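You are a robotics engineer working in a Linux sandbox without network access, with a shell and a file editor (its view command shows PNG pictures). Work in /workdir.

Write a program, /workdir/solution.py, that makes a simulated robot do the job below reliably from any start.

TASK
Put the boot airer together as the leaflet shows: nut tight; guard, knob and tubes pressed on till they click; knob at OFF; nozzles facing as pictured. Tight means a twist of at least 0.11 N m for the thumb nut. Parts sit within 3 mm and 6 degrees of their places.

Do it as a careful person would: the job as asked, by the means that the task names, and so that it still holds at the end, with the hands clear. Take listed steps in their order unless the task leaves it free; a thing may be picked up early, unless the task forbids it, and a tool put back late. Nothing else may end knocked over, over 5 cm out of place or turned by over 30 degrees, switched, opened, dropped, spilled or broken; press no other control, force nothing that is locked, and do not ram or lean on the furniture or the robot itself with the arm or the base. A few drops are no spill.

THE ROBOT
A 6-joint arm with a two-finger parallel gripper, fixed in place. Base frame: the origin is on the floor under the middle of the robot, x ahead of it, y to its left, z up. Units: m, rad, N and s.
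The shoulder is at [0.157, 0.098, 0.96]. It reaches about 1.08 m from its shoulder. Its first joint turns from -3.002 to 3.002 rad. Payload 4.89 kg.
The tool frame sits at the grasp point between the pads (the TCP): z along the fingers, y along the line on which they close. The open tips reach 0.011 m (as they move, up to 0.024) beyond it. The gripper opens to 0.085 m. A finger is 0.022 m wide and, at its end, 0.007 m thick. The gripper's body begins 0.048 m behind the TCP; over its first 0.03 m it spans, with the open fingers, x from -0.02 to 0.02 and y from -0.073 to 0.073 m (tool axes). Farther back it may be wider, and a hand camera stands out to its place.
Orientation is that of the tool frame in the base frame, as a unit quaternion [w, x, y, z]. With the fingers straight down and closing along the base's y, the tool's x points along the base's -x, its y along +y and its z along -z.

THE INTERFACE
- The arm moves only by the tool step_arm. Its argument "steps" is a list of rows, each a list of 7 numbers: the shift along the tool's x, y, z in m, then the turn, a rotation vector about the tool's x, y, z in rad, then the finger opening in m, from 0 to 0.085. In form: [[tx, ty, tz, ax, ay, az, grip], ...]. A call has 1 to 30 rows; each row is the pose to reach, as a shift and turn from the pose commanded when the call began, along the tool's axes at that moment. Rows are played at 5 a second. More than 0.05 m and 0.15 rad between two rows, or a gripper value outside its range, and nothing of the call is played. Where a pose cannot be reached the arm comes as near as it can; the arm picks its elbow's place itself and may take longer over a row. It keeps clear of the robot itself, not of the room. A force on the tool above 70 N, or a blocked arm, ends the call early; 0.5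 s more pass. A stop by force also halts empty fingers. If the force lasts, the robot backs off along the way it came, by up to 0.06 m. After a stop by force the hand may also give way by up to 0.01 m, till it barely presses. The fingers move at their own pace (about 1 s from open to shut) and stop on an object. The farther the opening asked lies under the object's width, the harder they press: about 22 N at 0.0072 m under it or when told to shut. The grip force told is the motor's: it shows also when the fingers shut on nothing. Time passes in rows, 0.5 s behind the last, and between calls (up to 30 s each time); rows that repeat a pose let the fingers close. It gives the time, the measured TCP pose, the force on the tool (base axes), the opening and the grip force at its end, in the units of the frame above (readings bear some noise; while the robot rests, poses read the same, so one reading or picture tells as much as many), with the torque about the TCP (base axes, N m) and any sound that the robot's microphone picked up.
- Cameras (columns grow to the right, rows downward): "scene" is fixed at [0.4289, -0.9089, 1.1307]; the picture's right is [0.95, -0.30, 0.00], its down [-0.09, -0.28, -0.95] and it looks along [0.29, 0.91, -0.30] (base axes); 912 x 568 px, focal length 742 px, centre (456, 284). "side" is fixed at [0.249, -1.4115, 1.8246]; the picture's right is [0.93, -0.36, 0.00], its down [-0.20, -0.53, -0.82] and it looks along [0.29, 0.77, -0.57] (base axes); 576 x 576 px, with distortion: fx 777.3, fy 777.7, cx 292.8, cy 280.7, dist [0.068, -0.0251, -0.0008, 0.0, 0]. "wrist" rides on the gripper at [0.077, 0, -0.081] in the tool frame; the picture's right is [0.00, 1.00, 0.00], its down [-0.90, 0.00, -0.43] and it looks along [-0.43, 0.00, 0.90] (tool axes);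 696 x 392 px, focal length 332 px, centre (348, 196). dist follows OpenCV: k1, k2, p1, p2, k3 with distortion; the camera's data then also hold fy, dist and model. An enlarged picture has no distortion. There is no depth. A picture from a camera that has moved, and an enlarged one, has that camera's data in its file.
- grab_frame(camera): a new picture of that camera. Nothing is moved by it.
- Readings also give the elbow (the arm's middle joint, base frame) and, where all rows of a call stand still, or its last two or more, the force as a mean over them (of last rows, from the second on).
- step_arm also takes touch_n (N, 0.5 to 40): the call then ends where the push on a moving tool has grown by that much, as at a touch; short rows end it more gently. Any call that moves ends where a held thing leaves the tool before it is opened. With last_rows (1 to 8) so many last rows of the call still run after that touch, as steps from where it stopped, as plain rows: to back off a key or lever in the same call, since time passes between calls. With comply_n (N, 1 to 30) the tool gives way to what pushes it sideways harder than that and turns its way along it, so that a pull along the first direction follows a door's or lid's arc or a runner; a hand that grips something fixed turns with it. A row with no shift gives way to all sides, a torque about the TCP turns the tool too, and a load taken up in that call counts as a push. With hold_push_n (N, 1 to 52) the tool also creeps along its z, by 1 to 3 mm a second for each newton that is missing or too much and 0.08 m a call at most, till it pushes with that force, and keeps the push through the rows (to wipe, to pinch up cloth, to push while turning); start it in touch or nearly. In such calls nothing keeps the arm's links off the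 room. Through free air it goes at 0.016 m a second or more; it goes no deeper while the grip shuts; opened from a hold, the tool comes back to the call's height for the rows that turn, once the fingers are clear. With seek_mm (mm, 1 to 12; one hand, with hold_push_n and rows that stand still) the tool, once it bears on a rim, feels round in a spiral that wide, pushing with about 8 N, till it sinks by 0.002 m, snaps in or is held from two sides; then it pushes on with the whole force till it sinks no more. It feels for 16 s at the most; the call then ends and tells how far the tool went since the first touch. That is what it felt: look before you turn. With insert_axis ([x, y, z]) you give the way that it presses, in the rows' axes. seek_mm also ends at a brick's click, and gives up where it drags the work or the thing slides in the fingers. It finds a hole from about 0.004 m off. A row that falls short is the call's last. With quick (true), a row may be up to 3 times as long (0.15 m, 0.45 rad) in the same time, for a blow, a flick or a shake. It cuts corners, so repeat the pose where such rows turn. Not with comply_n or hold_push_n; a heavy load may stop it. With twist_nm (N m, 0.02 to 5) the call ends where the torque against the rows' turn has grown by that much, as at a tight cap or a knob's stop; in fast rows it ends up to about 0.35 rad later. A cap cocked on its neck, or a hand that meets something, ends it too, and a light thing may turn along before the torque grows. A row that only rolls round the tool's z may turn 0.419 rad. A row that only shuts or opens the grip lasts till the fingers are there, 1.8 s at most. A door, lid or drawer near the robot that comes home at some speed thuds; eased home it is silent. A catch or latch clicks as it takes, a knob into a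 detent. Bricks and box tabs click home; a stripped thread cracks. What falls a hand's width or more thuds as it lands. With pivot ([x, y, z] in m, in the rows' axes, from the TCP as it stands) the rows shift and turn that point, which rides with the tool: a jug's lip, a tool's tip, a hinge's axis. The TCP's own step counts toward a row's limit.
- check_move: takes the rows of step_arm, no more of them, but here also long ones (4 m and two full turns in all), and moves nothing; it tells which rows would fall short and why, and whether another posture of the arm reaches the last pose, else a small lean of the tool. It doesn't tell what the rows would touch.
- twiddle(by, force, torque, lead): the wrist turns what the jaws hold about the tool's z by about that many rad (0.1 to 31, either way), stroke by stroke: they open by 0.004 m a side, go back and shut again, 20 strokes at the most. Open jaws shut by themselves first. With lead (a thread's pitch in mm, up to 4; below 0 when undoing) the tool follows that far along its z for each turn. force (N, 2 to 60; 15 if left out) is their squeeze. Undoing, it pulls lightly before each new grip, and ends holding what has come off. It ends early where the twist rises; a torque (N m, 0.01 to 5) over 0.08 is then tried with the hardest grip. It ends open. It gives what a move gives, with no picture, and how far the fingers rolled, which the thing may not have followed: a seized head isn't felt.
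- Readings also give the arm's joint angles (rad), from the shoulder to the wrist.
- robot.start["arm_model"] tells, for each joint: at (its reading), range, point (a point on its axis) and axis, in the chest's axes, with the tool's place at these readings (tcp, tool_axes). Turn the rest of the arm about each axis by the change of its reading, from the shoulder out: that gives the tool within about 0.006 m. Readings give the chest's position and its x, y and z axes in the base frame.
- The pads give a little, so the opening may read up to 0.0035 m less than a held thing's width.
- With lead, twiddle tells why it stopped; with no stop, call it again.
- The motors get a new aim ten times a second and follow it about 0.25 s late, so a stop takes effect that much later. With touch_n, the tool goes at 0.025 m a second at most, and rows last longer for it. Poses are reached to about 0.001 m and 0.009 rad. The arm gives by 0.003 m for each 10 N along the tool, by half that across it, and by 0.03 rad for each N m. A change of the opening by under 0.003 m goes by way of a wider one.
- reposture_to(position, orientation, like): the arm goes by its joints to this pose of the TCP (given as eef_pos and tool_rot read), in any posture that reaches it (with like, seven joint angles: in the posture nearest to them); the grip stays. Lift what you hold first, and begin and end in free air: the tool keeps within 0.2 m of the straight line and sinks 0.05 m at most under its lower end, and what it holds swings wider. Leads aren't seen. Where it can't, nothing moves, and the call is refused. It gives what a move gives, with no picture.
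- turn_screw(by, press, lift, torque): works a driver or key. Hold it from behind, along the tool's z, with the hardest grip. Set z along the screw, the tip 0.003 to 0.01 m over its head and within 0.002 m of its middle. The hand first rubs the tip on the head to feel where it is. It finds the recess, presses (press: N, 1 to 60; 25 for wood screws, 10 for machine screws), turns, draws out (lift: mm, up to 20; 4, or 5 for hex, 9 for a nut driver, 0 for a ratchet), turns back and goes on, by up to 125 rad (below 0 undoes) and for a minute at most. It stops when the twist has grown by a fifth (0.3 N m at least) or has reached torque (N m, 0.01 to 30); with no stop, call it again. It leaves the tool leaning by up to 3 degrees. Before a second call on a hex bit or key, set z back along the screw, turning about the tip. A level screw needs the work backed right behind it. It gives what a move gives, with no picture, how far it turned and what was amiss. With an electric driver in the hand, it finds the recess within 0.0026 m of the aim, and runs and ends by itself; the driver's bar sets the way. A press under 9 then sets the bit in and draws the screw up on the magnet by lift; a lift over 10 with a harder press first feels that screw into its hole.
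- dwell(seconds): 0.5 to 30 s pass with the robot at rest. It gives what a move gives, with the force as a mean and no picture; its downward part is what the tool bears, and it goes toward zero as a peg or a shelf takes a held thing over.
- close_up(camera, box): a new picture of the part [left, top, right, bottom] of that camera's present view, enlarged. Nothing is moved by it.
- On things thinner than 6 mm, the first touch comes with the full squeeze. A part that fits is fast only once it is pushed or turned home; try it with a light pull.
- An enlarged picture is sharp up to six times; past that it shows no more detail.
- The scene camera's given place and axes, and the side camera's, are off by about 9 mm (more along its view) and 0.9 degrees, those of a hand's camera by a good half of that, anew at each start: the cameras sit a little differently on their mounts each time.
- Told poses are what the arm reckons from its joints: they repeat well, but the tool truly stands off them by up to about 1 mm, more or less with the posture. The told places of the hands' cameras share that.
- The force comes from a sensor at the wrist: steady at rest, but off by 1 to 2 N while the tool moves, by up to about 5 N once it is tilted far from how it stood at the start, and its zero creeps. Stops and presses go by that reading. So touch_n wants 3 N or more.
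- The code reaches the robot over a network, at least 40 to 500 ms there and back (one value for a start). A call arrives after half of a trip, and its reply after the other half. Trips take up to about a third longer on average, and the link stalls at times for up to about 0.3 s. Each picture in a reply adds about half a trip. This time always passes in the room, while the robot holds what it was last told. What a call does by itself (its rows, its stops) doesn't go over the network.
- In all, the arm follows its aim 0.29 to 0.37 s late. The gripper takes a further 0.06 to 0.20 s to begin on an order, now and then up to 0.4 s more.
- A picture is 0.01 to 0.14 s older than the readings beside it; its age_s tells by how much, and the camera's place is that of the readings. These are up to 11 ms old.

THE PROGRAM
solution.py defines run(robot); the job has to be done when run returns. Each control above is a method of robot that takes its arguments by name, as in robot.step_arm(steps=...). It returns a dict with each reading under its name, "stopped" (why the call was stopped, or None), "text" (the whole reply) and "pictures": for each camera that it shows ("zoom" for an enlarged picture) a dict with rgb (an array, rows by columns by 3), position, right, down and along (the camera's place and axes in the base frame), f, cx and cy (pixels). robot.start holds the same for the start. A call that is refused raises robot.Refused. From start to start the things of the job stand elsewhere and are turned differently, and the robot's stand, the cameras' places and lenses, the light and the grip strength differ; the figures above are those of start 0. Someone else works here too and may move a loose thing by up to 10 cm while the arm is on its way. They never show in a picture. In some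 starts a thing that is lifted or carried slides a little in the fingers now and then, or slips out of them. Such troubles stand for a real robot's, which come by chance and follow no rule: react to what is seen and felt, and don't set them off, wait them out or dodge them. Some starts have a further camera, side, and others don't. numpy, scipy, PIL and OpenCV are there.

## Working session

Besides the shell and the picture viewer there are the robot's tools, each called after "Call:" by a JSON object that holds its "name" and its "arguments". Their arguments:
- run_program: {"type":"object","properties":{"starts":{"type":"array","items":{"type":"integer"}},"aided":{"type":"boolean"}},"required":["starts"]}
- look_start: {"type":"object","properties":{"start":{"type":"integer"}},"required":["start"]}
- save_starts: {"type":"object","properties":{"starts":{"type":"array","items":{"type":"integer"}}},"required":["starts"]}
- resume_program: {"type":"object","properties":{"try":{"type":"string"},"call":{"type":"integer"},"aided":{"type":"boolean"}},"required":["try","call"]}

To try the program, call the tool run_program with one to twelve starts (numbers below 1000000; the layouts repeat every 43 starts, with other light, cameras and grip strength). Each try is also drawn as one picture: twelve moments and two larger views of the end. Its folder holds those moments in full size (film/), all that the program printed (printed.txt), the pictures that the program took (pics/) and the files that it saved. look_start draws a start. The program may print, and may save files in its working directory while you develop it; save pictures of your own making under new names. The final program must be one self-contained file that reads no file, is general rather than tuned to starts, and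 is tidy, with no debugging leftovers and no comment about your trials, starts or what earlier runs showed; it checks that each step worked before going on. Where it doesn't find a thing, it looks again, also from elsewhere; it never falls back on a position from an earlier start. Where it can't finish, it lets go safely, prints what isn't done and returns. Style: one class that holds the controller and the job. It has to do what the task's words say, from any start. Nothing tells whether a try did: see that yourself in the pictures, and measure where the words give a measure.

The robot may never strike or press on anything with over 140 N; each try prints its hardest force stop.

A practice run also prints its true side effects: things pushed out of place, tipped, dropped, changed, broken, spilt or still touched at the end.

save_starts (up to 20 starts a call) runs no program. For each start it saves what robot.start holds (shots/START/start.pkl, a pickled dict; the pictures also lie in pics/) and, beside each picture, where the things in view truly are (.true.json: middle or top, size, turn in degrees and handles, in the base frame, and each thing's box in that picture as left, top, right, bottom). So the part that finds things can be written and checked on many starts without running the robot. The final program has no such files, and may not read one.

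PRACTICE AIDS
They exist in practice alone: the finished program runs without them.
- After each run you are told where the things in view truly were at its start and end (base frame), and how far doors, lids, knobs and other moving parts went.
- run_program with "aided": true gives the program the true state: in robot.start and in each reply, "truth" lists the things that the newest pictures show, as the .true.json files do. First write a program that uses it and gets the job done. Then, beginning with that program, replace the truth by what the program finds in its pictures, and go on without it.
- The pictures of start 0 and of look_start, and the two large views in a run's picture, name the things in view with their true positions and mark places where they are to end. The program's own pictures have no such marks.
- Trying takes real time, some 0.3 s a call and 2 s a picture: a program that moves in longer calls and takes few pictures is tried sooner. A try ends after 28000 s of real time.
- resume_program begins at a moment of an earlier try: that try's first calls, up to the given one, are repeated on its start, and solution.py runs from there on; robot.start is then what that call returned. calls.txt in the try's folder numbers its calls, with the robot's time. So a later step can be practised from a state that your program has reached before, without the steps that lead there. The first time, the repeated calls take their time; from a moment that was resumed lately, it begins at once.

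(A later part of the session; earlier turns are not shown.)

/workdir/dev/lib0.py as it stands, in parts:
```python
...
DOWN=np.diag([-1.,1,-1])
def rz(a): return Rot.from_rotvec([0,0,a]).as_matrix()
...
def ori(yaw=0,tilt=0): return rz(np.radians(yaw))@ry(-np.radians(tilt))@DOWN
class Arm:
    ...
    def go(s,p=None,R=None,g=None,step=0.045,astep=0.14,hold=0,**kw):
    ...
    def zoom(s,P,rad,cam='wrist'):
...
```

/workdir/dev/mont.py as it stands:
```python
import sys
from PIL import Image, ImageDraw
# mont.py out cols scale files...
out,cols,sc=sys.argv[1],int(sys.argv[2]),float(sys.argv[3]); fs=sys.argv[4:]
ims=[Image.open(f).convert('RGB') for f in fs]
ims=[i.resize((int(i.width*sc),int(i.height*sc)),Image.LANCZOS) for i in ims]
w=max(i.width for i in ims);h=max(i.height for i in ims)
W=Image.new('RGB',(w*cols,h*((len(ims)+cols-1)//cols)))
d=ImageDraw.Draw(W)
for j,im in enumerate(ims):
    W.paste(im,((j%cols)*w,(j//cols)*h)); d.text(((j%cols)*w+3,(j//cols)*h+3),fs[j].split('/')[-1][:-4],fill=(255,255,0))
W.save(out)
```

View /tmp/a.png

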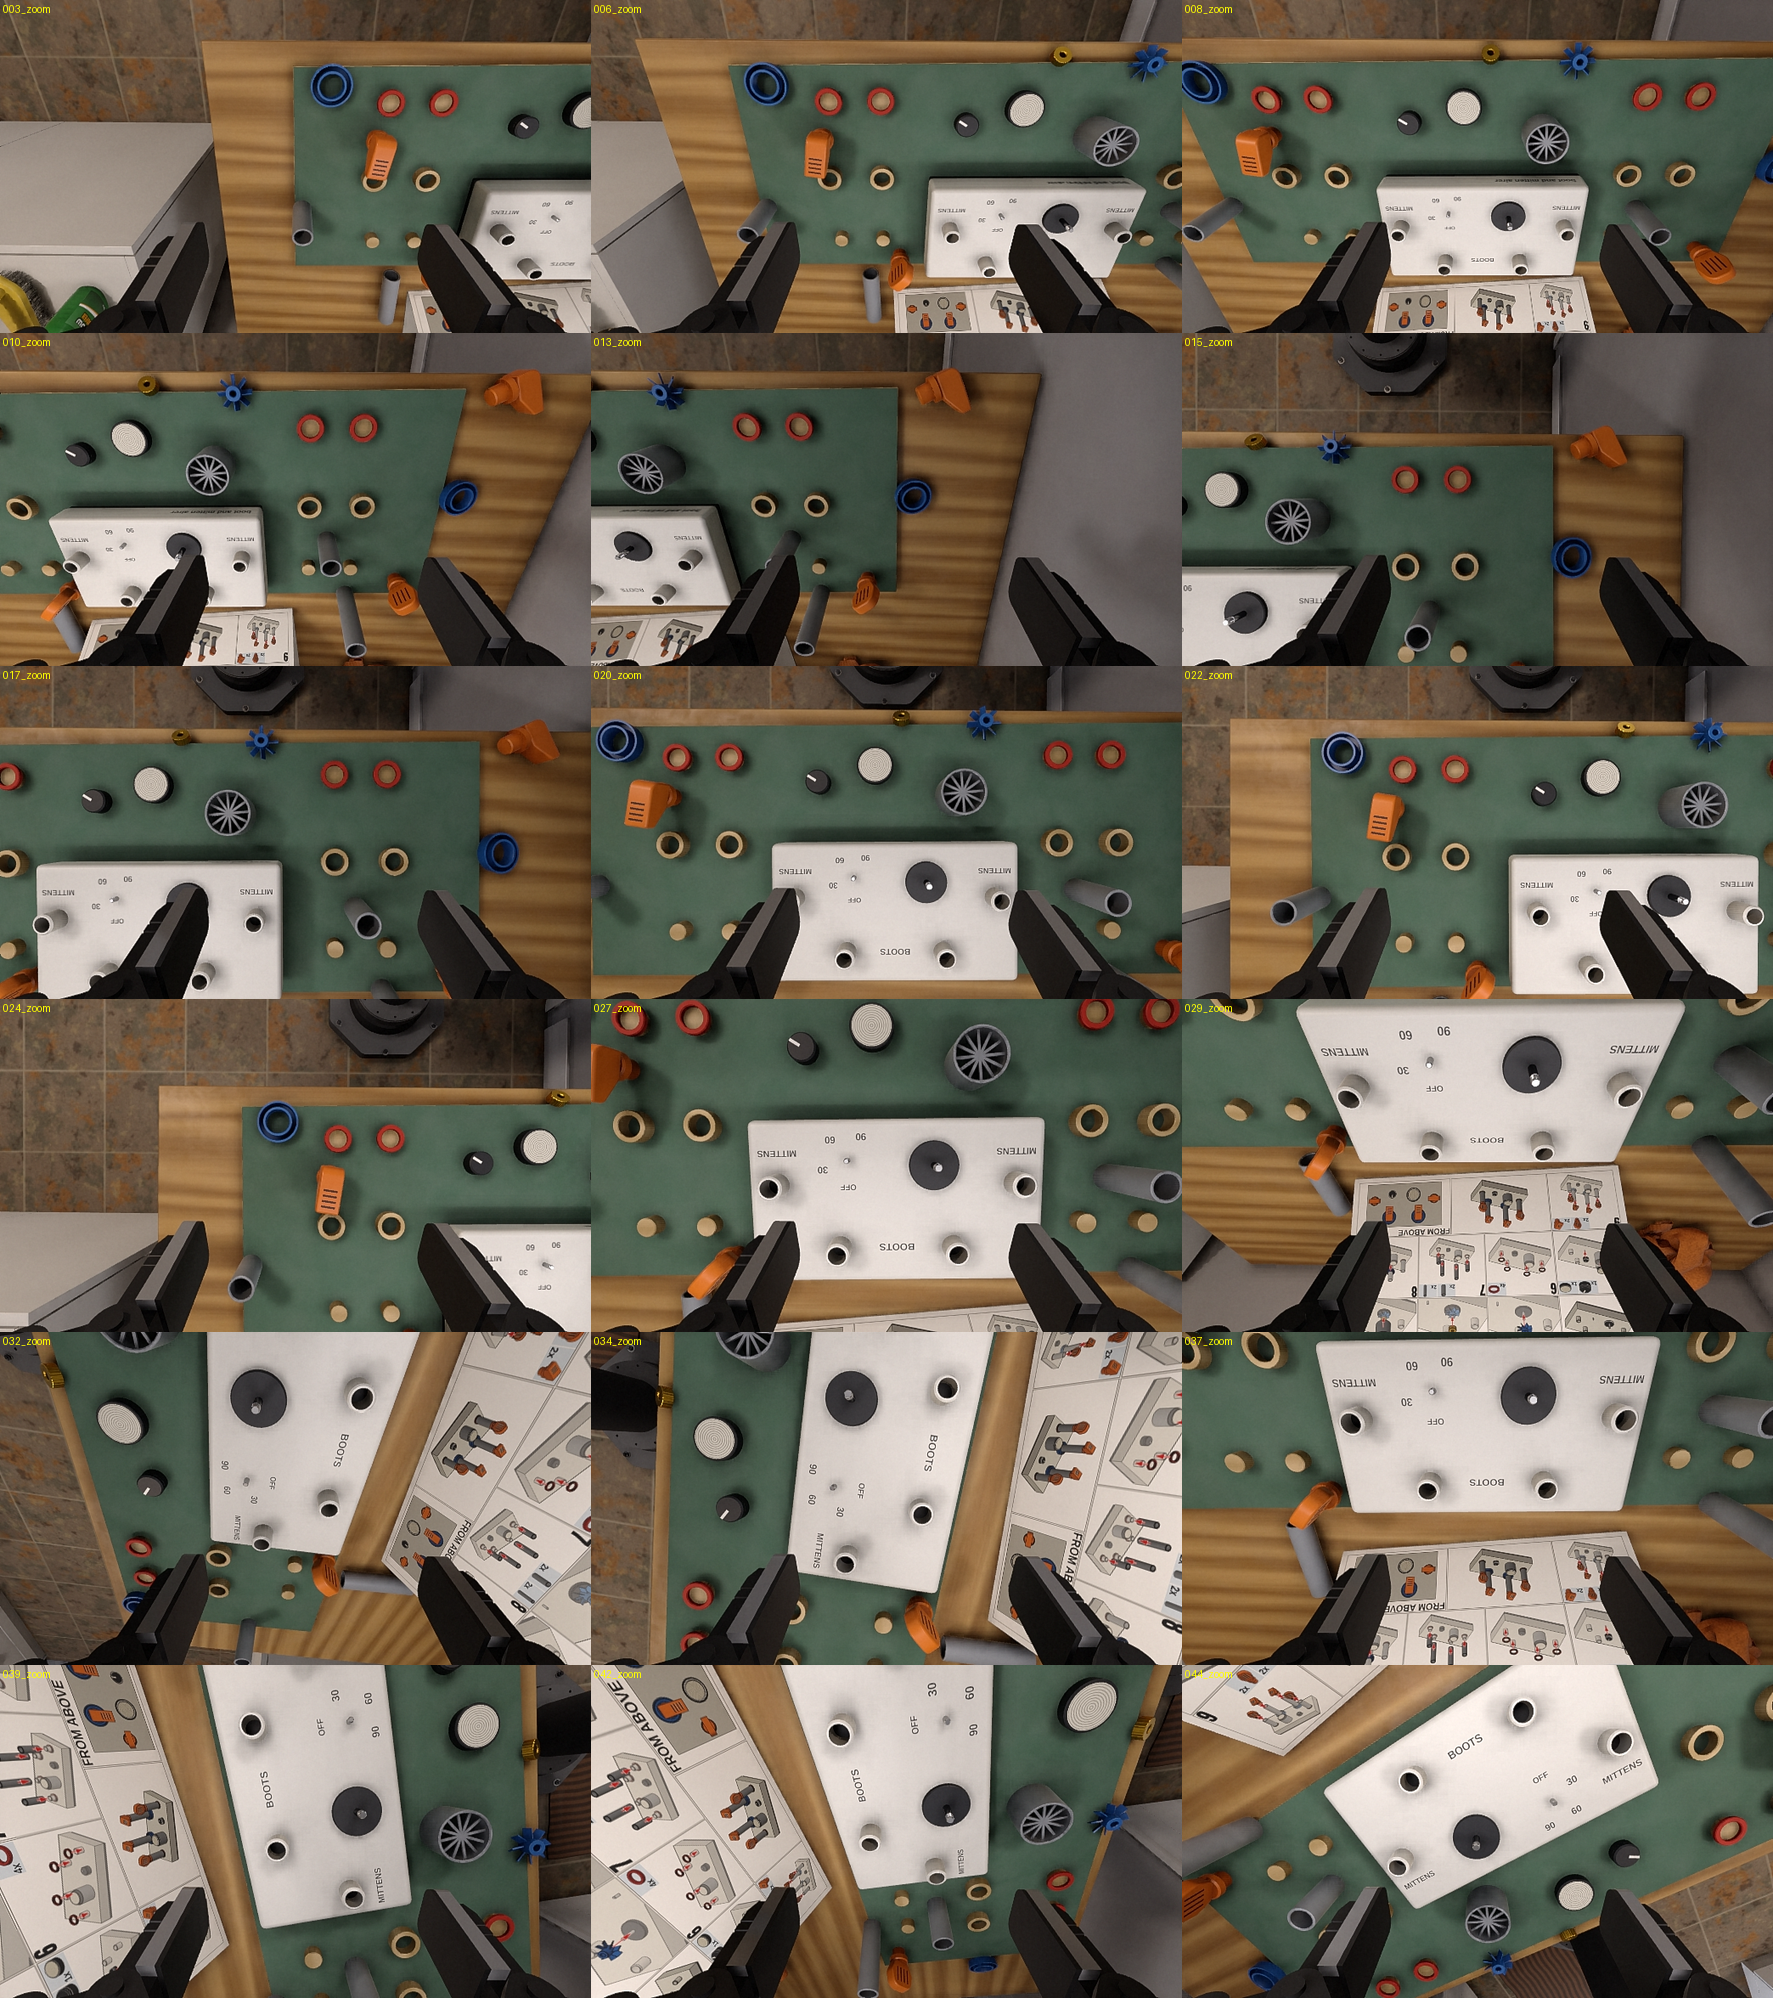

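```bash
cd /workdir; cat > dev/io_.py <<'E'
import json,glob,numpy as np,cv2,re
def load(f):
    d=json.load(open(f[:-4]+'.json'))
    for k in ('position','right','down','along'): d[k]=np.array(d[k])
    d['rgb']=cv2.imread(f)[:,:,::-1].copy(); d['file']=f
    return d
def pics(run,pat='*zoom'): return [load(f) for f in sorted(glob.glob(f'/workdir/runs/{run}/pics/{pat}.png'),key=lambda f:int(f.split('/')[-1].split('_')[0]))]
def truth(i):
    T={}
    for f in glob.glob(f'/workdir/shots/{i}/pics/*.true.json'):
        for t in json.load(open(f))['things']: T[(t['name'],tuple(t['centre']))]=t
    return list(T.values())
E
cat > /tmp/c1.py <<'E'
import sys; sys.path.insert(0,'/workdir/dev')
from io_ import *; from lib0 import *
from scipy.optimize import least_squares
from scipy.ndimage import map_coordinates
def axes(d):
    A=np.array([d['right'],d['down'],d['along']]).T; u,_,v=np.linalg.svd(A); return u@v
def proj(d,X,h):
    A=axes(d); pos=d['position']+A@h[:3]; A=A@Rot.from_rotvec(h[3:6]).as_matrix()
    c=(X-pos)@A; return c[:,:2]/c[:,2:]*d['f']*(1+h[6])+[d['cx']-0.5+h[7],d['cy']-0.5+h[8]]
G=np.array([[-0.02,0.13,0.074,0.009],[-0.02,-0.13,0.074,0.009],[0.05,0.055,0.074,0.009],[0.05,-0.055,0.074,0.009],[-0.035,0.04,0.054,0.026]])
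data=[]
for s in (0,1,6,18):
    t=[t for t in truth(s) if t['name']=='heater base'][0]
    b=np.array([*t['centre'][:2],0.75,0,0,np.radians(t['yaw']+90)])
    obs=[]
    for vi,d in enumerate(pics(f'005_start{s}')[10:]):
        g=d['rgb'].astype(np.float32).mean(2)
        uv=proj(d,G[:,:3]@rz(b[5]).T+b[:3],np.zeros(9))
        n,lab,st,cen=cv2.connectedComponentsWithStats((g<130).astype(np.uint8))
        for k in range(5):
            ok=[j for j in range(1,n) if (60<st[j,4]<900 if k<4 else 1200<st[j,4]<6000) and st[j,4]>0.55*st[j,2]*st[j,3] and np.linalg.norm(cen[j]-uv[k])<25]
            if ok: obs.append((d,k,cen[max(ok,key=lambda j:st[j,4])],vi))
    data.append((b,obs)); print(s,len(obs))
def unpack(x):
    g=G.copy(); 
    g[0]=[x[0],x[1],0.074,x[8]]; g[1]=[x[0],-x[1],0.074,x[8]]; g[2]=[x[2],x[3],0.074,x[8]]; g[3]=[x[2],-x[3],0.074,x[8]]; g[4]=[x[4],x[5],x[6],x[7]]
    return g,[(x[12+12*i:18+12*i],np.r_[x[18+12*i:24+12*i],x[9:12]]) for i in range(4)]
def W(b,X): return X@Rot.from_rotvec(b[3:]).as_matrix().T+b[:3]
def pri(x):
    g,P=unpack(x); r=[x[9:12]*[FW,10,10]]
    for (b0,obs),(b,h) in zip(data,P): r+=[(b[:2]-b0[:2])*300,b[3:5]*100]
    return r
FW=1e4
def res(x):
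    g,P=unpack(x); r=pri(x)+[x[7:9]-[.026,.009]]
    for (b0,obs),(b,h) in zip(data,P):
        for d,k,c,vi in obs: r.append(proj(d,W(b,g[k:k+1,:3]),h)[0]-c)
    return np.concatenate(r)
x=np.r_[-0.02,0.13,0.05,0.055,-0.035,0.04,0.054,0.026,0.009,0,0,0,np.concatenate([np.r_[b,np.zeros(6)] for b,_ in data])]
x=least_squares(res,x,loss='soft_l1',x_scale=0.001).x; print(x[:12])
th=np.linspace(0,2*np.pi,40,endpoint=False); C=np.c_[np.cos(th),np.sin(th),0*th]
for it in range(3):
    if it==2: FW=1
    g,P=unpack(x); E=[]
    for (b0,obs),(b,h) in zip(data,P):
        e=[]
        for d,k,c,vi in obs:
            uv=proj(d,W(b,g[k,:3]+C*g[k,3]),h); t=np.roll(uv,-1,0)-np.roll(uv,1,0); n=np.c_[t[:,1],-t[:,0]]; n/=np.linalg.norm(n,axis=1)[:,None]; n*=np.sign(((uv-uv.mean(0))*n).sum(1))[:,None]
            o=np.arange(-3,3.01,0.25); q=uv[:,None]+n[:,None]*o[None,:,None]
            I=map_coordinates(d['rgb'].astype(float).mean(2),[q[...,1],q[...,0]],order=1)
            D=np.maximum(np.diff(I,axis=1),0)**3; m=(D*(o[1:]-0.125)).sum(1)/(D.sum(1)+1e-9)
            e.append((uv+n*m[:,None],n))
        E.append(e)
    def res2(x,show=False):
        g,P=unpack(x); r=pri(x)
        for (b0,obs),(b,h),e in zip(data,P,E):
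            o={}
            for (d,k,c,vi),(q,n) in zip(obs,e):
                r.append(((proj(d,W(b,g[k,:3]+C*g[k,3]),h)-q)*n).sum(1)); o.setdefault(vi,[]).append(2*(r[-1][:,None]*n).mean(0))
            if show: print(b-b0,h[:6],'\n  view res px',np.round([np.linalg.norm(np.mean(v,0)) for v in o.values()],2))
        return np.concatenate(r)
    s=least_squares(res2,x,loss='soft_l1',f_scale=0.3,x_scale=0.001,max_nfev=8); x=s.x; print(x[:12],np.std(s.fun))
    if it: res2(x,True)
E
time python /tmp/c1.py
```

```text
0 36
1 36
6 36
18 36
[-0.0203  0.1281  0.0498  0.062  -0.0408  0.0405  0.0502  0.026   0.009   0.      0.0048 -0.0044]
[-0.0204  0.128   0.0497  0.0621 -0.0404  0.0401  0.052   0.0266  0.009   0.      0.0048 -0.0044] 0.5637299803173402
[-0.0205  0.1283  0.0496  0.0621 -0.0405  0.0401  0.053   0.0267  0.009  -0.      0.0081  0.0026] 0.3301558926678239
[ 0.002  -0.0001  0.0029  0.0013 -0.0039 -0.0005] [-0.0069 -0.0003  0.004  -0.001  -0.0049 -0.0089] 
  view res px [0.04 0.23 0.06 0.03 0.2  0.36 0.18 0.14]
[-0.0002 -0.0001  0.0038  0.0011 -0.0013 -0.0042] [ 0.0021  0.0046 -0.0049 -0.0033 -0.0061  0.0056] 
  view res px [0.06 0.14 0.08 0.06 0.13 0.33 0.31 0.04]
[-0.0003 -0.0015  0.003  -0.0022  0.0023  0.0049] [ 0.0058 -0.0001  0.0022 -0.0005  0.008   0.0012] 
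  view res px [0.16 0.16 0.16 0.14 0.27 0.21 0.17 0.08]
[-0.0005  0.0016  0.0042  0.0017 -0.0009 -0.0087] [-0.0008 -0.0038 -0.0085 -0.005  -0.0019  0.0091] 
  view res px [0.12 0.16 0.35 0.24 0.11 0.16 0.16 0.05]
[-0.0206  0.1282  0.0495  0.0621 -0.0406  0.0401  0.053   0.0267  0.009  -0.0067  0.0091 -0.0125] 0.3133049454612991
[ 0.002  -0.0001  0.003   0.0013 -0.0033 -0.0006] [-0.0069 -0.0001  0.0058 -0.0002 -0.0048 -0.0088] 
  view res px [0.04 0.22 0.06 0.05 0.21 0.36 0.19 0.12]
[-0.0002 -0.0001  0.0038  0.0012 -0.0007 -0.0044] [ 0.002   0.0047 -0.0029 -0.0029 -0.006   0.0058] 
  view res px [0.06 0.15 0.08 0.06 0.13 0.33 0.29 0.06]
[-0.0003 -0.0015  0.0031 -0.0022  0.0028  0.0048] [0.0058 0.     0.0041 0.0001 0.0081 0.0013] 
  view res px [0.16 0.15 0.17 0.14 0.27 0.22 0.15 0.09]
[-0.0005  0.0015  0.0044  0.0012  0.0007 -0.0086] [-0.0009 -0.0031 -0.0066 -0.0027 -0.0016  0.0089] 
  view res px [0.13 0.17 0.23 0.22 0.1  0.17 0.15 0.04]
real	0m14.020s
user	0m16.132s
sys	0m0.251s
```

```bash
cd /workdir
cat > dev/e1.py <<'E'
def run(robot):
    a=Arm(robot); t0=time.time()
    a.cams=robot.start['pictures']
    TT=robot.start['truth']
    T={t['name']:np.array(t['centre']) for t in TT}
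    B=T['heater base']
    c=a.cams['scene']
    P=np.array([0.45,-0.25,0.98]); v=c['position']-P; v/=np.linalg.norm(v)
    z=np.array([0,0,-1.]); z-=v*(z@v); z/=np.linalg.norm(z)
    a.go([*a.cp[:2],1.1])
    R=np.array([v,np.cross(z,v),z]).T
    for g in (0.085,0.04,0.0):
        a.go(P,R,g=g,hold=6); print(a.w,a.p,a.R); a.zoom(P-0.05*z,0.1,'scene')
        robot.close_up(camera='wrist',box=[0,0,696,392])
    R=np.array([np.cross(-v,z),-v,z]).T
    a.go(P,R,hold=2); print(a.p,a.R); a.zoom(P-0.07*z,0.11,'scene')
    a.go([*a.cp[:2],1.0],ori(),g=0.085)
    def look(P,rad,tilts=(-25,20),d=0.2,yaw=0):
        for t in tilts:
            R=ori(yaw,t)
            p=np.array(P)-R@(np.array([0.077,0,-0.081])+np.array([-0.43,0,0.903])*d); p[2]=max(p[2],0.91)
            if np.linalg.norm(p-a.cp)>0.25:
                a.go([*a.cp[:2],0.96]); a.go([*p[:2],0.96],R)
            a.go(p,R,hold=2)
            a.zoom(P,rad)
    look([0.622,-0.375,0.757],0.042,(-25,),0.3)
    look([0.57,-0.239,0.789],0.045,(45,),0.35,yaw=52)
    look([B[0]-0.04,B[1]-0.055,0.81],0.015,(-25,40),0.3)
    look([B[0]-0.02,B[1]-0.128,0.815],0.02,(40,),0.3)
    look([B[0]-0.04,B[1]+0.04,0.815],0.03,(40,),0.3)
    look([0.63,0.475,0.779],0.04,(45,),0.35,yaw=12)
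    look([0.554,0.678,0.755],0.045,(-25,),0.28,yaw=40)
E
cat dev/lib0.py dev/e1.py > solution.py
```

```text
(no output)
```

Call:
{"name": "run_program", "arguments": {"starts": [18], "aided": true}}

```text
start 18: the program ran to its end; ended at 54 s after 35 calls; force stops 0; side effects: none; picture: runs/006_start18/film.png
truly, at the start (base frame, m): heater base middle [0.725, 0.135, 0.793], turned -90.0 degrees; fan wheel middle [0.503, 0.272, 0.759], turned -148.0 degrees; air filter middle [0.511, 0.088, 0.758], turned 47.0 degrees; seal ring middle [0.513, 0.445, 0.761], turned -90.0 degrees; boot nozzle middle [0.63, 0.475, 0.779], turned 12.0 degrees; drip collar middle [0.522, 0.522, 0.758], turned 119.0 degrees; seal ring middle [0.513, -0.175, 0.761], turned -90.0 degrees; boot nozzle middle [0.622, -0.375, 0.757], turned -97.0 degrees; drip collar middle [0.473, -0.011, 0.758], turned 8.0 degrees; seal ring middle [0.513, 0.37, 0.761], turned -90.0 degrees; mitten nozzle middle [0.554, 0.678, 0.755], turned 40.0 degrees; seal ring middle [0.513, -0.1, 0.761], turned -90.0 degrees; mitten nozzle middle [0.57, -0.239, 0.789], turned -38.0 degrees; thumb nut middle [0.731, 0.329, 0.755], turned -62.0 degrees; fan guard middle [0.548, 0.19, 0.775], turned -90.0 degrees; timer knob middle [0.557, -0.043, 0.759], turned -43.0 degrees
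truly, at the end (base frame, m): heater base middle [0.725, 0.135, 0.793], turned -90.0 degrees; fan wheel middle [0.503, 0.272, 0.759], turned -148.0 degrees; air filter middle [0.511, 0.088, 0.758], turned 47.0 degrees; seal ring middle [0.513, 0.445, 0.761], turned -90.0 degrees; boot nozzle middle [0.63, 0.475, 0.779], turned 12.0 degrees; drip collar middle [0.522, 0.522, 0.758], turned 119.0 degrees; seal ring middle [0.513, -0.175, 0.761], turned -90.0 degrees; boot nozzle middle [0.622, -0.375, 0.757], turned -97.0 degrees; drip collar middle [0.473, -0.011, 0.758], turned 8.0 degrees; seal ring middle [0.513, 0.37, 0.761], turned -90.0 degrees; mitten nozzle middle [0.554, 0.678, 0.755], turned 40.0 degrees; seal ring middle [0.513, -0.1, 0.761], turned -90.0 degrees; mitten nozzle middle [0.57, -0.239, 0.789], turned -38.0 degrees; thumb nut middle [0.731, 0.329, 0.755], turned -62.0 degrees; fan guard middle [0.548, 0.19, 0.775], turned -90.0 degrees; timer knob middle [0.557, -0.043, 0.759], turned -43.0 degrees
0.0851 [ 0.449  -0.25    0.9802] [[-0.2538 -0.9541 -0.1589]
 [-0.808   0.2994 -0.5075]
 [ 0.5317 -0.0004 -0.8469]]
0.04 [ 0.449  -0.25    0.9802] [[-0.2538 -0.9541 -0.1589]
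 [-0.808   0.2994 -0.5075]
 [ 0.5317 -0.0004 -0.8469]]
0.0 [ 0.449  -0.25    0.9802] [[-0.2538 -0.9541 -0.1589]
 [-0.808   0.2994 -0.5075]
 [ 0.5317 -0.0004 -0.8469]]
[ 0.45   -0.2503  0.9801] [[-0.9535  0.2533 -0.1633]
 [ 0.3013  0.8084 -0.5057]
 [ 0.0039 -0.5314 -0.8471]]
```

```bash
cd /workdir; F=(runs/006_start18/pics/*zoom.png); echo ${F[@]}; python dev/mont.py /tmp/a.png 3 0.7 ${F[@]}
```

```text
runs/006_start18/pics/004_zoom.png runs/006_start18/pics/005_zoom.png runs/006_start18/pics/007_zoom.png runs/006_start18/pics/008_zoom.png runs/006_start18/pics/011_zoom.png runs/006_start18/pics/012_zoom.png runs/006_start18/pics/014_zoom.png runs/006_start18/pics/018_zoom.png runs/006_start18/pics/021_zoom.png runs/006_start18/pics/026_zoom.png runs/006_start18/pics/029_zoom.png runs/006_start18/pics/031_zoom.png runs/006_start18/pics/033_zoom.png runs/006_start18/pics/038_zoom.png runs/006_start18/pics/043_zoom.png
```

View /tmp/a.png

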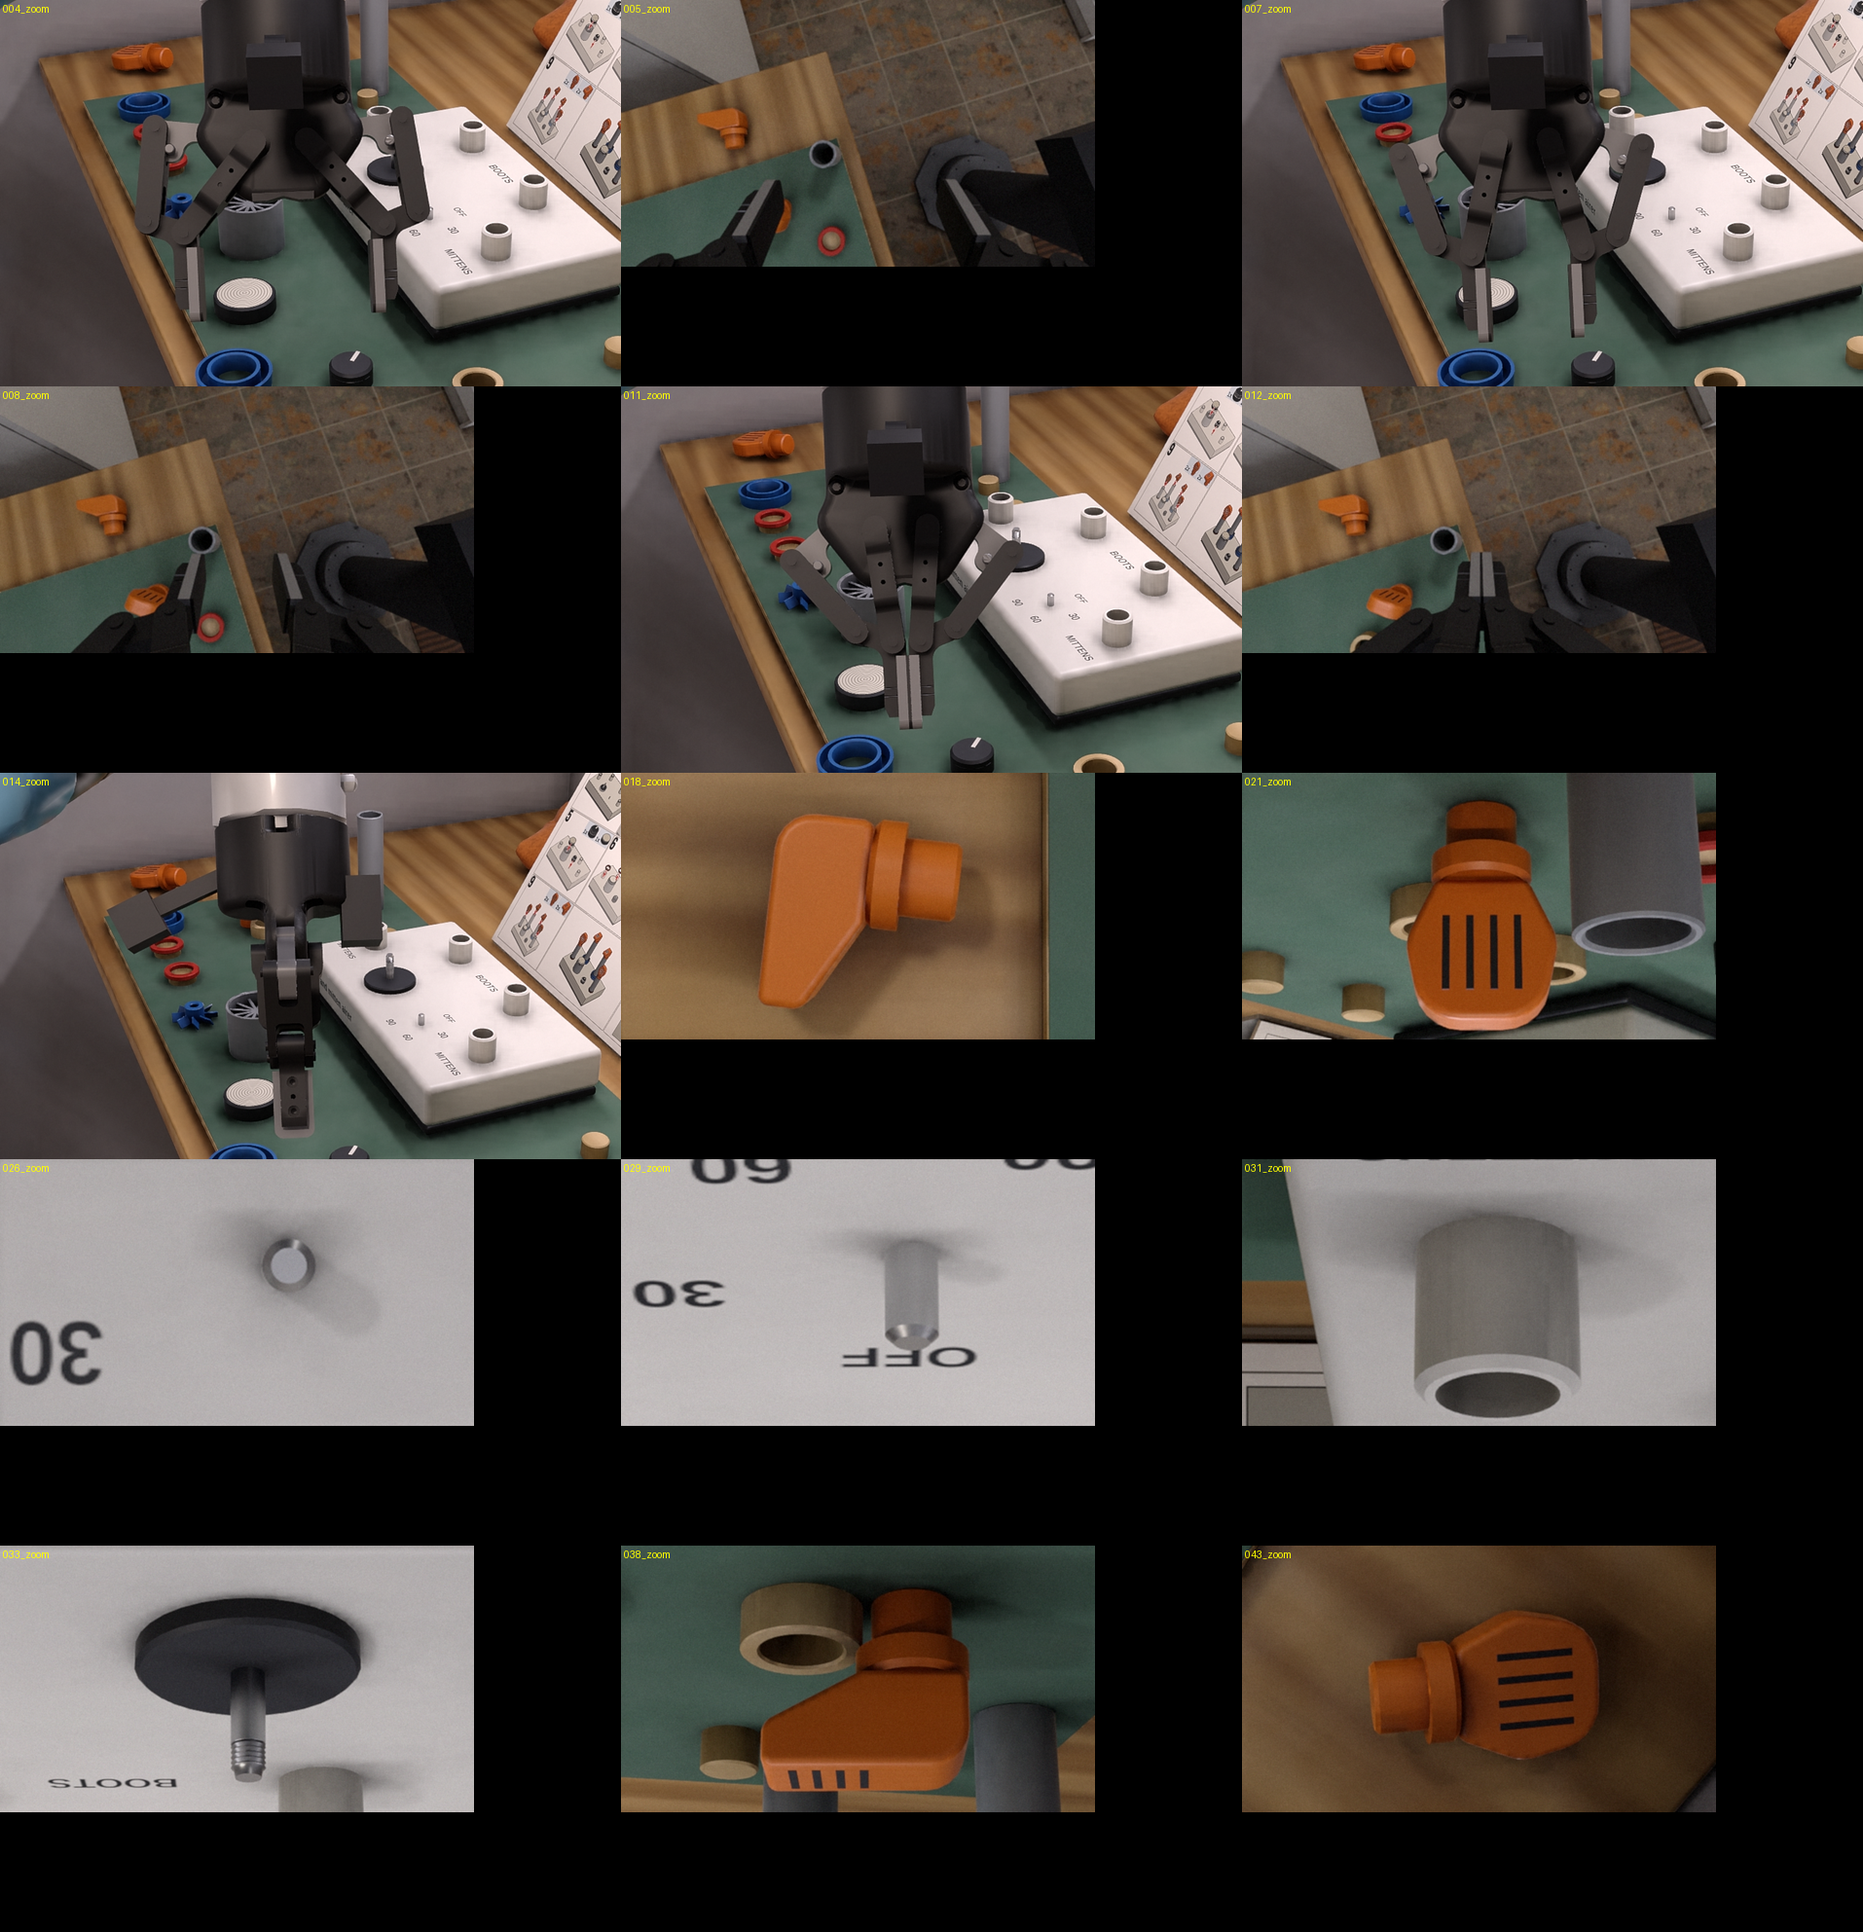

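```bash
cd /workdir
cat > /tmp/r.py <<'E'
import sys; sys.path.insert(0,'/workdir/dev')
from io_ import *; from lib0 import *
def axes(d):
    A=np.array([d['right'],d['down'],d['along']]).T; u,_,v=np.linalg.svd(A); return u@v
h=np.array([-0.0008,-0.0038,-0.0085,-0.005,-0.0019,0.0091])
def cam(d):
    A=axes(d); return d['position']+A@h[:3],A@Rot.from_rotvec(h[3:6]).as_matrix()
def proj(d,X):
    pos,A=cam(d); c=(X-pos)@A; return c[...,:2]/c[...,2:]*d['f']+[d['cx']-0.5,d['cy']-0.5]
def rect(n,O,U,V,ur=(-50,30),vr=(-5,85),s=7):
    d=load(f'/workdir/runs/006_start18/pics/{n}_zoom.png')
    u=np.arange(ur[0]*s,ur[1]*s)/s; v=np.arange(vr[1]*s,vr[0]*s,-1)/s
    X=np.array(O)+u[None,:,None]*1e-3*np.array(U)+v[:,None,None]*1e-3*np.array(V)
    q=proj(d,X).astype(np.float32); im=cv2.remap(d['rgb'],q[...,0],q[...,1],cv2.INTER_CUBIC); g=im.copy()
    for a in range(ur[0],ur[1],5):
        cv2.line(g,((a-ur[0])*s,0),((a-ur[0])*s,2000),(0,255,255) if a%10==0 else (0,120,255),1)
    for a in range(vr[0],vr[1],5):
        cv2.line(g,(0,(vr[1]-a)*s),(2000,(vr[1]-a)*s),(0,255,255) if a%10==0 else (0,120,255),1)
    im=cv2.addWeighted(im,0.7,g,0.3,0)
    for a in range(ur[0],ur[1],10): cv2.putText(im,str(a),((a-ur[0])*s,12),0,0.4,(255,255,0))
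    for a in range(0,vr[1],10): cv2.putText(im,str(a),(0,(vr[1]-a)*s),0,0.4,(255,255,0))
    return im
def back(n,u,v,z):
    d=load(f'/workdir/runs/006_start18/pics/{n}_zoom.png'); pos,A=cam(d); r=A@[(u-d['cx']+.5)/d['f'],(v-d['cy']+.5)/d['f'],1]; return pos+r*(z-pos[2])/r[2]
k=1/0.7*1914/1890
def un(v): return v/np.linalg.norm(v)
a=back('018',(972-630)*k,(896-784)*k,0.759); b=back('018',(783-630)*k,(876-784)*k,0.755); V=un(b-a); U=un(np.cross(V,[0,0,1]))
I=[rect('018',a,U,V)]
a=back('043',(1392-1260)*k,(1722-1568)*k,0.7615); b=back('043',(1622-1260)*k,(1702-1568)*k,0.749); V=un(b-a); U=un(np.cross(V,[0,0,1]))
I+=[rect('043',a,U,V,(-40,40))]
U=rz(np.radians(12))@[0,1,0]; I+=[rect('038',np.array([0.63,0.475,0.75])+U*0.0135,U,[0,0,1])]
B=np.array([0.7245,0.1366,0.75]);R=rz(-0.0087)
I+=[rect('029',B+R@[-0.04,-0.052,0.05],[0,1,0],[0,0,1],(-20,20),(-5,40),14),rect('031',B+R@[-0.02,-0.128,0.05],[0,1,0],[0,0,1],(-20,20),(-5,40),14),rect('033',B+R@[-0.04,0.04,0.05],[0,1,0],[0,0,1],(-10,30),(-5,40),14)]
print(R.T@(back('026',293*k,(1283-1176)*k,0.817)-B))
cv2.imwrite('/tmp/a.png',np.vstack([np.hstack(I[:3]),np.hstack(I[3:])])[:,:,::-1])
E
python /tmp/r.py
```

```text
[-0.046  -0.0531  0.067 ]
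```

View /tmp/a.png

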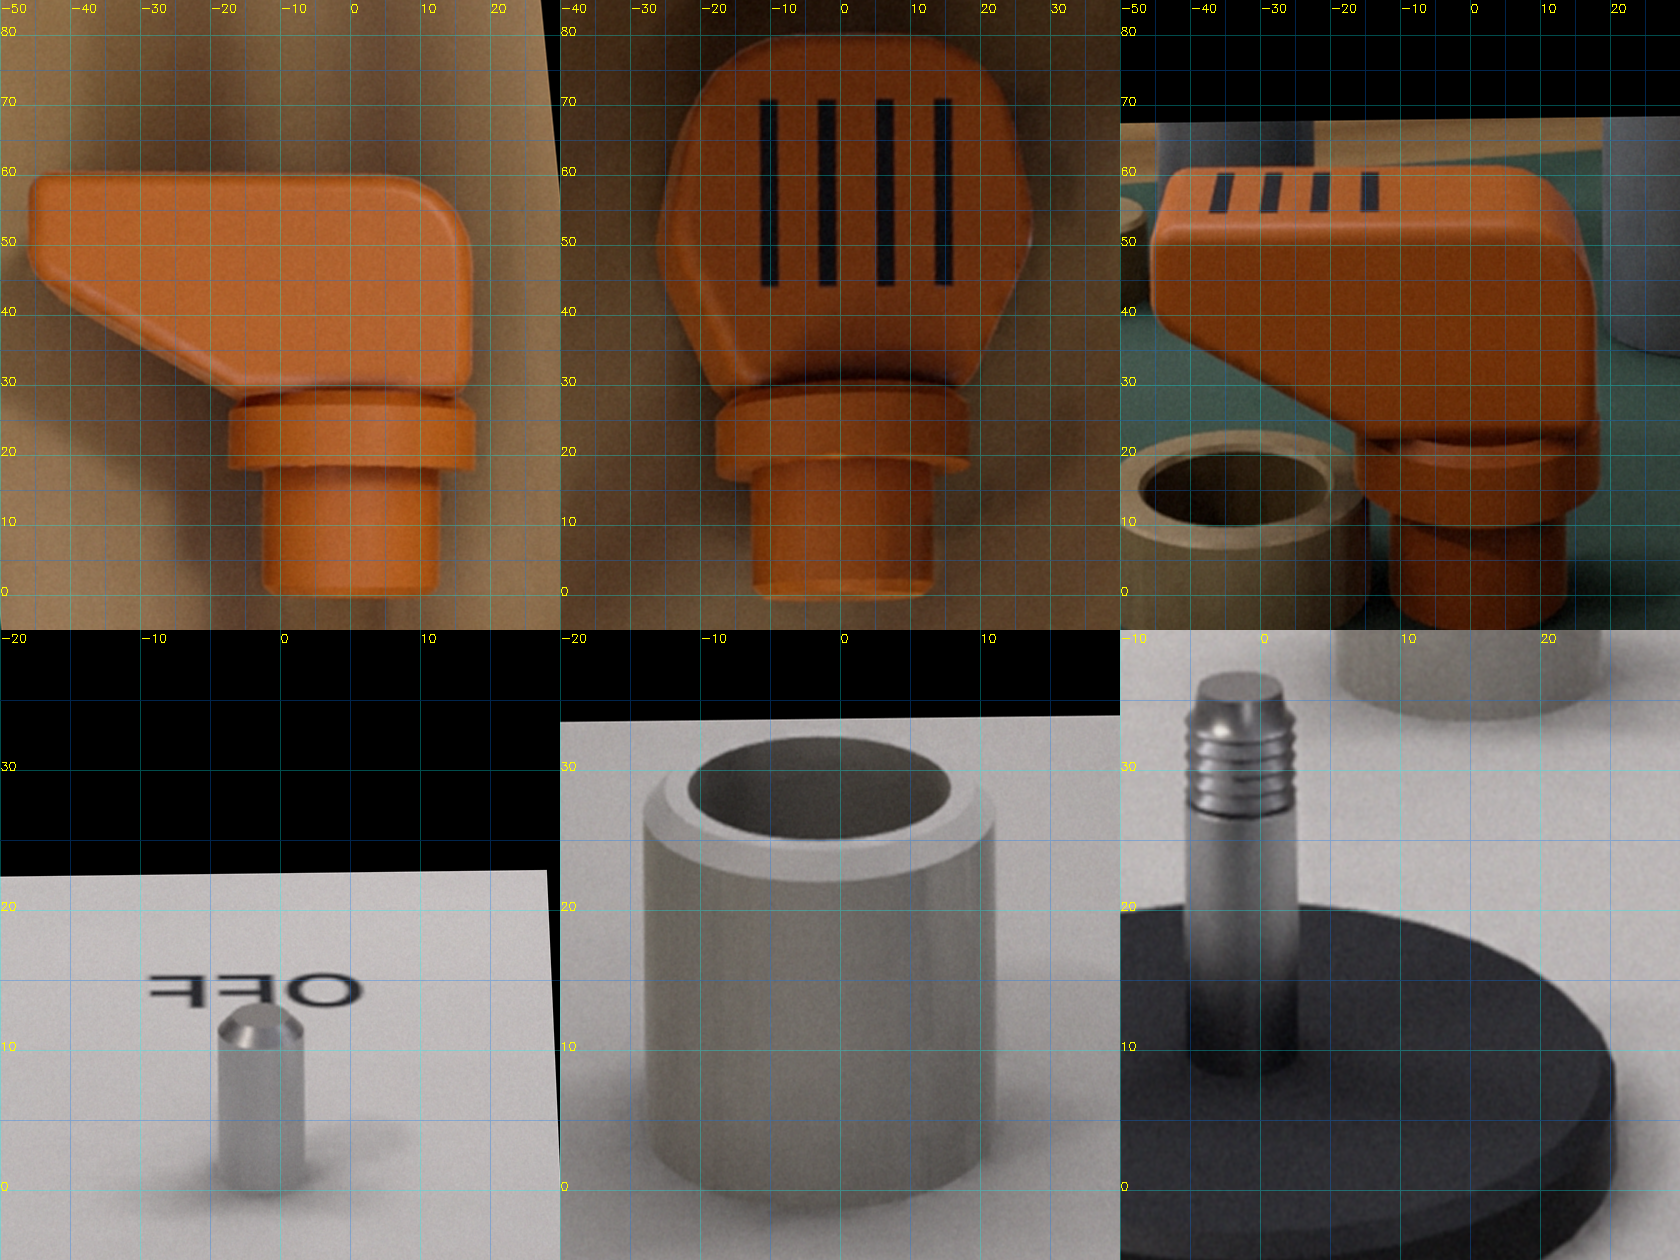

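```bash
cd /workdir
cat > dev/e1.py <<'E'
def ik(p,R):
    W=p-0.242*R[:,2]-np.array([0.06,0,0.96])
    q1=np.arctan2(W[1],W[0])-np.arcsin(0.127/np.hypot(*W[:2]))
    a,b,c=Rot.from_matrix(rz(-q1)@R@DOWN).as_euler('YXZ')
    w=rz(-q1)@W-0.1*np.array([np.cos(a),0,-np.sin(a)])
    return np.hypot(w[0],w[2])
def run(robot):
    a=Arm(robot); t0=time.time()
    T={t['name']:np.array(t['centre']) for t in robot.start['truth']}
    B=T['heater base']
    cam=np.array([0.077,0,-0.081])
    a.go([*a.cp[:2],1.1])
    al=np.array([-0.27,0,0.963]); Q=[]
    L=[(0,-25,.3),(0,0,.3),(0,0,.2),(0,20,.3),(0,40,.3),(-60,30,.3),(-60,0,.3),(-60,-25,.3),(-120,-25,.3),(-120,0,.3),(-120,20,.3),(-170,0,.3),(-170,-30,.3),(-90,0,.3),(0,0,.3),(0,0,.4),(60,30,.3),(60,0,.3),(60,-25,.3),(120,-25,.3),(120,0,.3),(120,20,.3),(60,0,.3),(0,0,.3)]
    for yaw,tilt,d in L:
        R=ori(yaw,tilt); p=np.array([B[0]+0.01,B[1],0.81])-R@(cam+al*d)
        while ik(p,R)>0.79: p[:2]*=0.99
        a.go(p,R,hold=3); Q.append(a.last['joint angles'])
        r=robot.close_up(camera='wrist',box=[0,0,696,392])
    np.save('Q.npy',Q)
E
cat dev/lib0.py dev/e1.py > solution.py; python -c "
import cv2,numpy as np
a,b=[cv2.imread(f'runs/00{k}_start18/pics/000_wrist.png',0).astype(np.float32) for k in (5,6)]
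print(cv2.phaseCorrelate(a,b))"
```

```text
((0.0, 0.0), 1.0)
```

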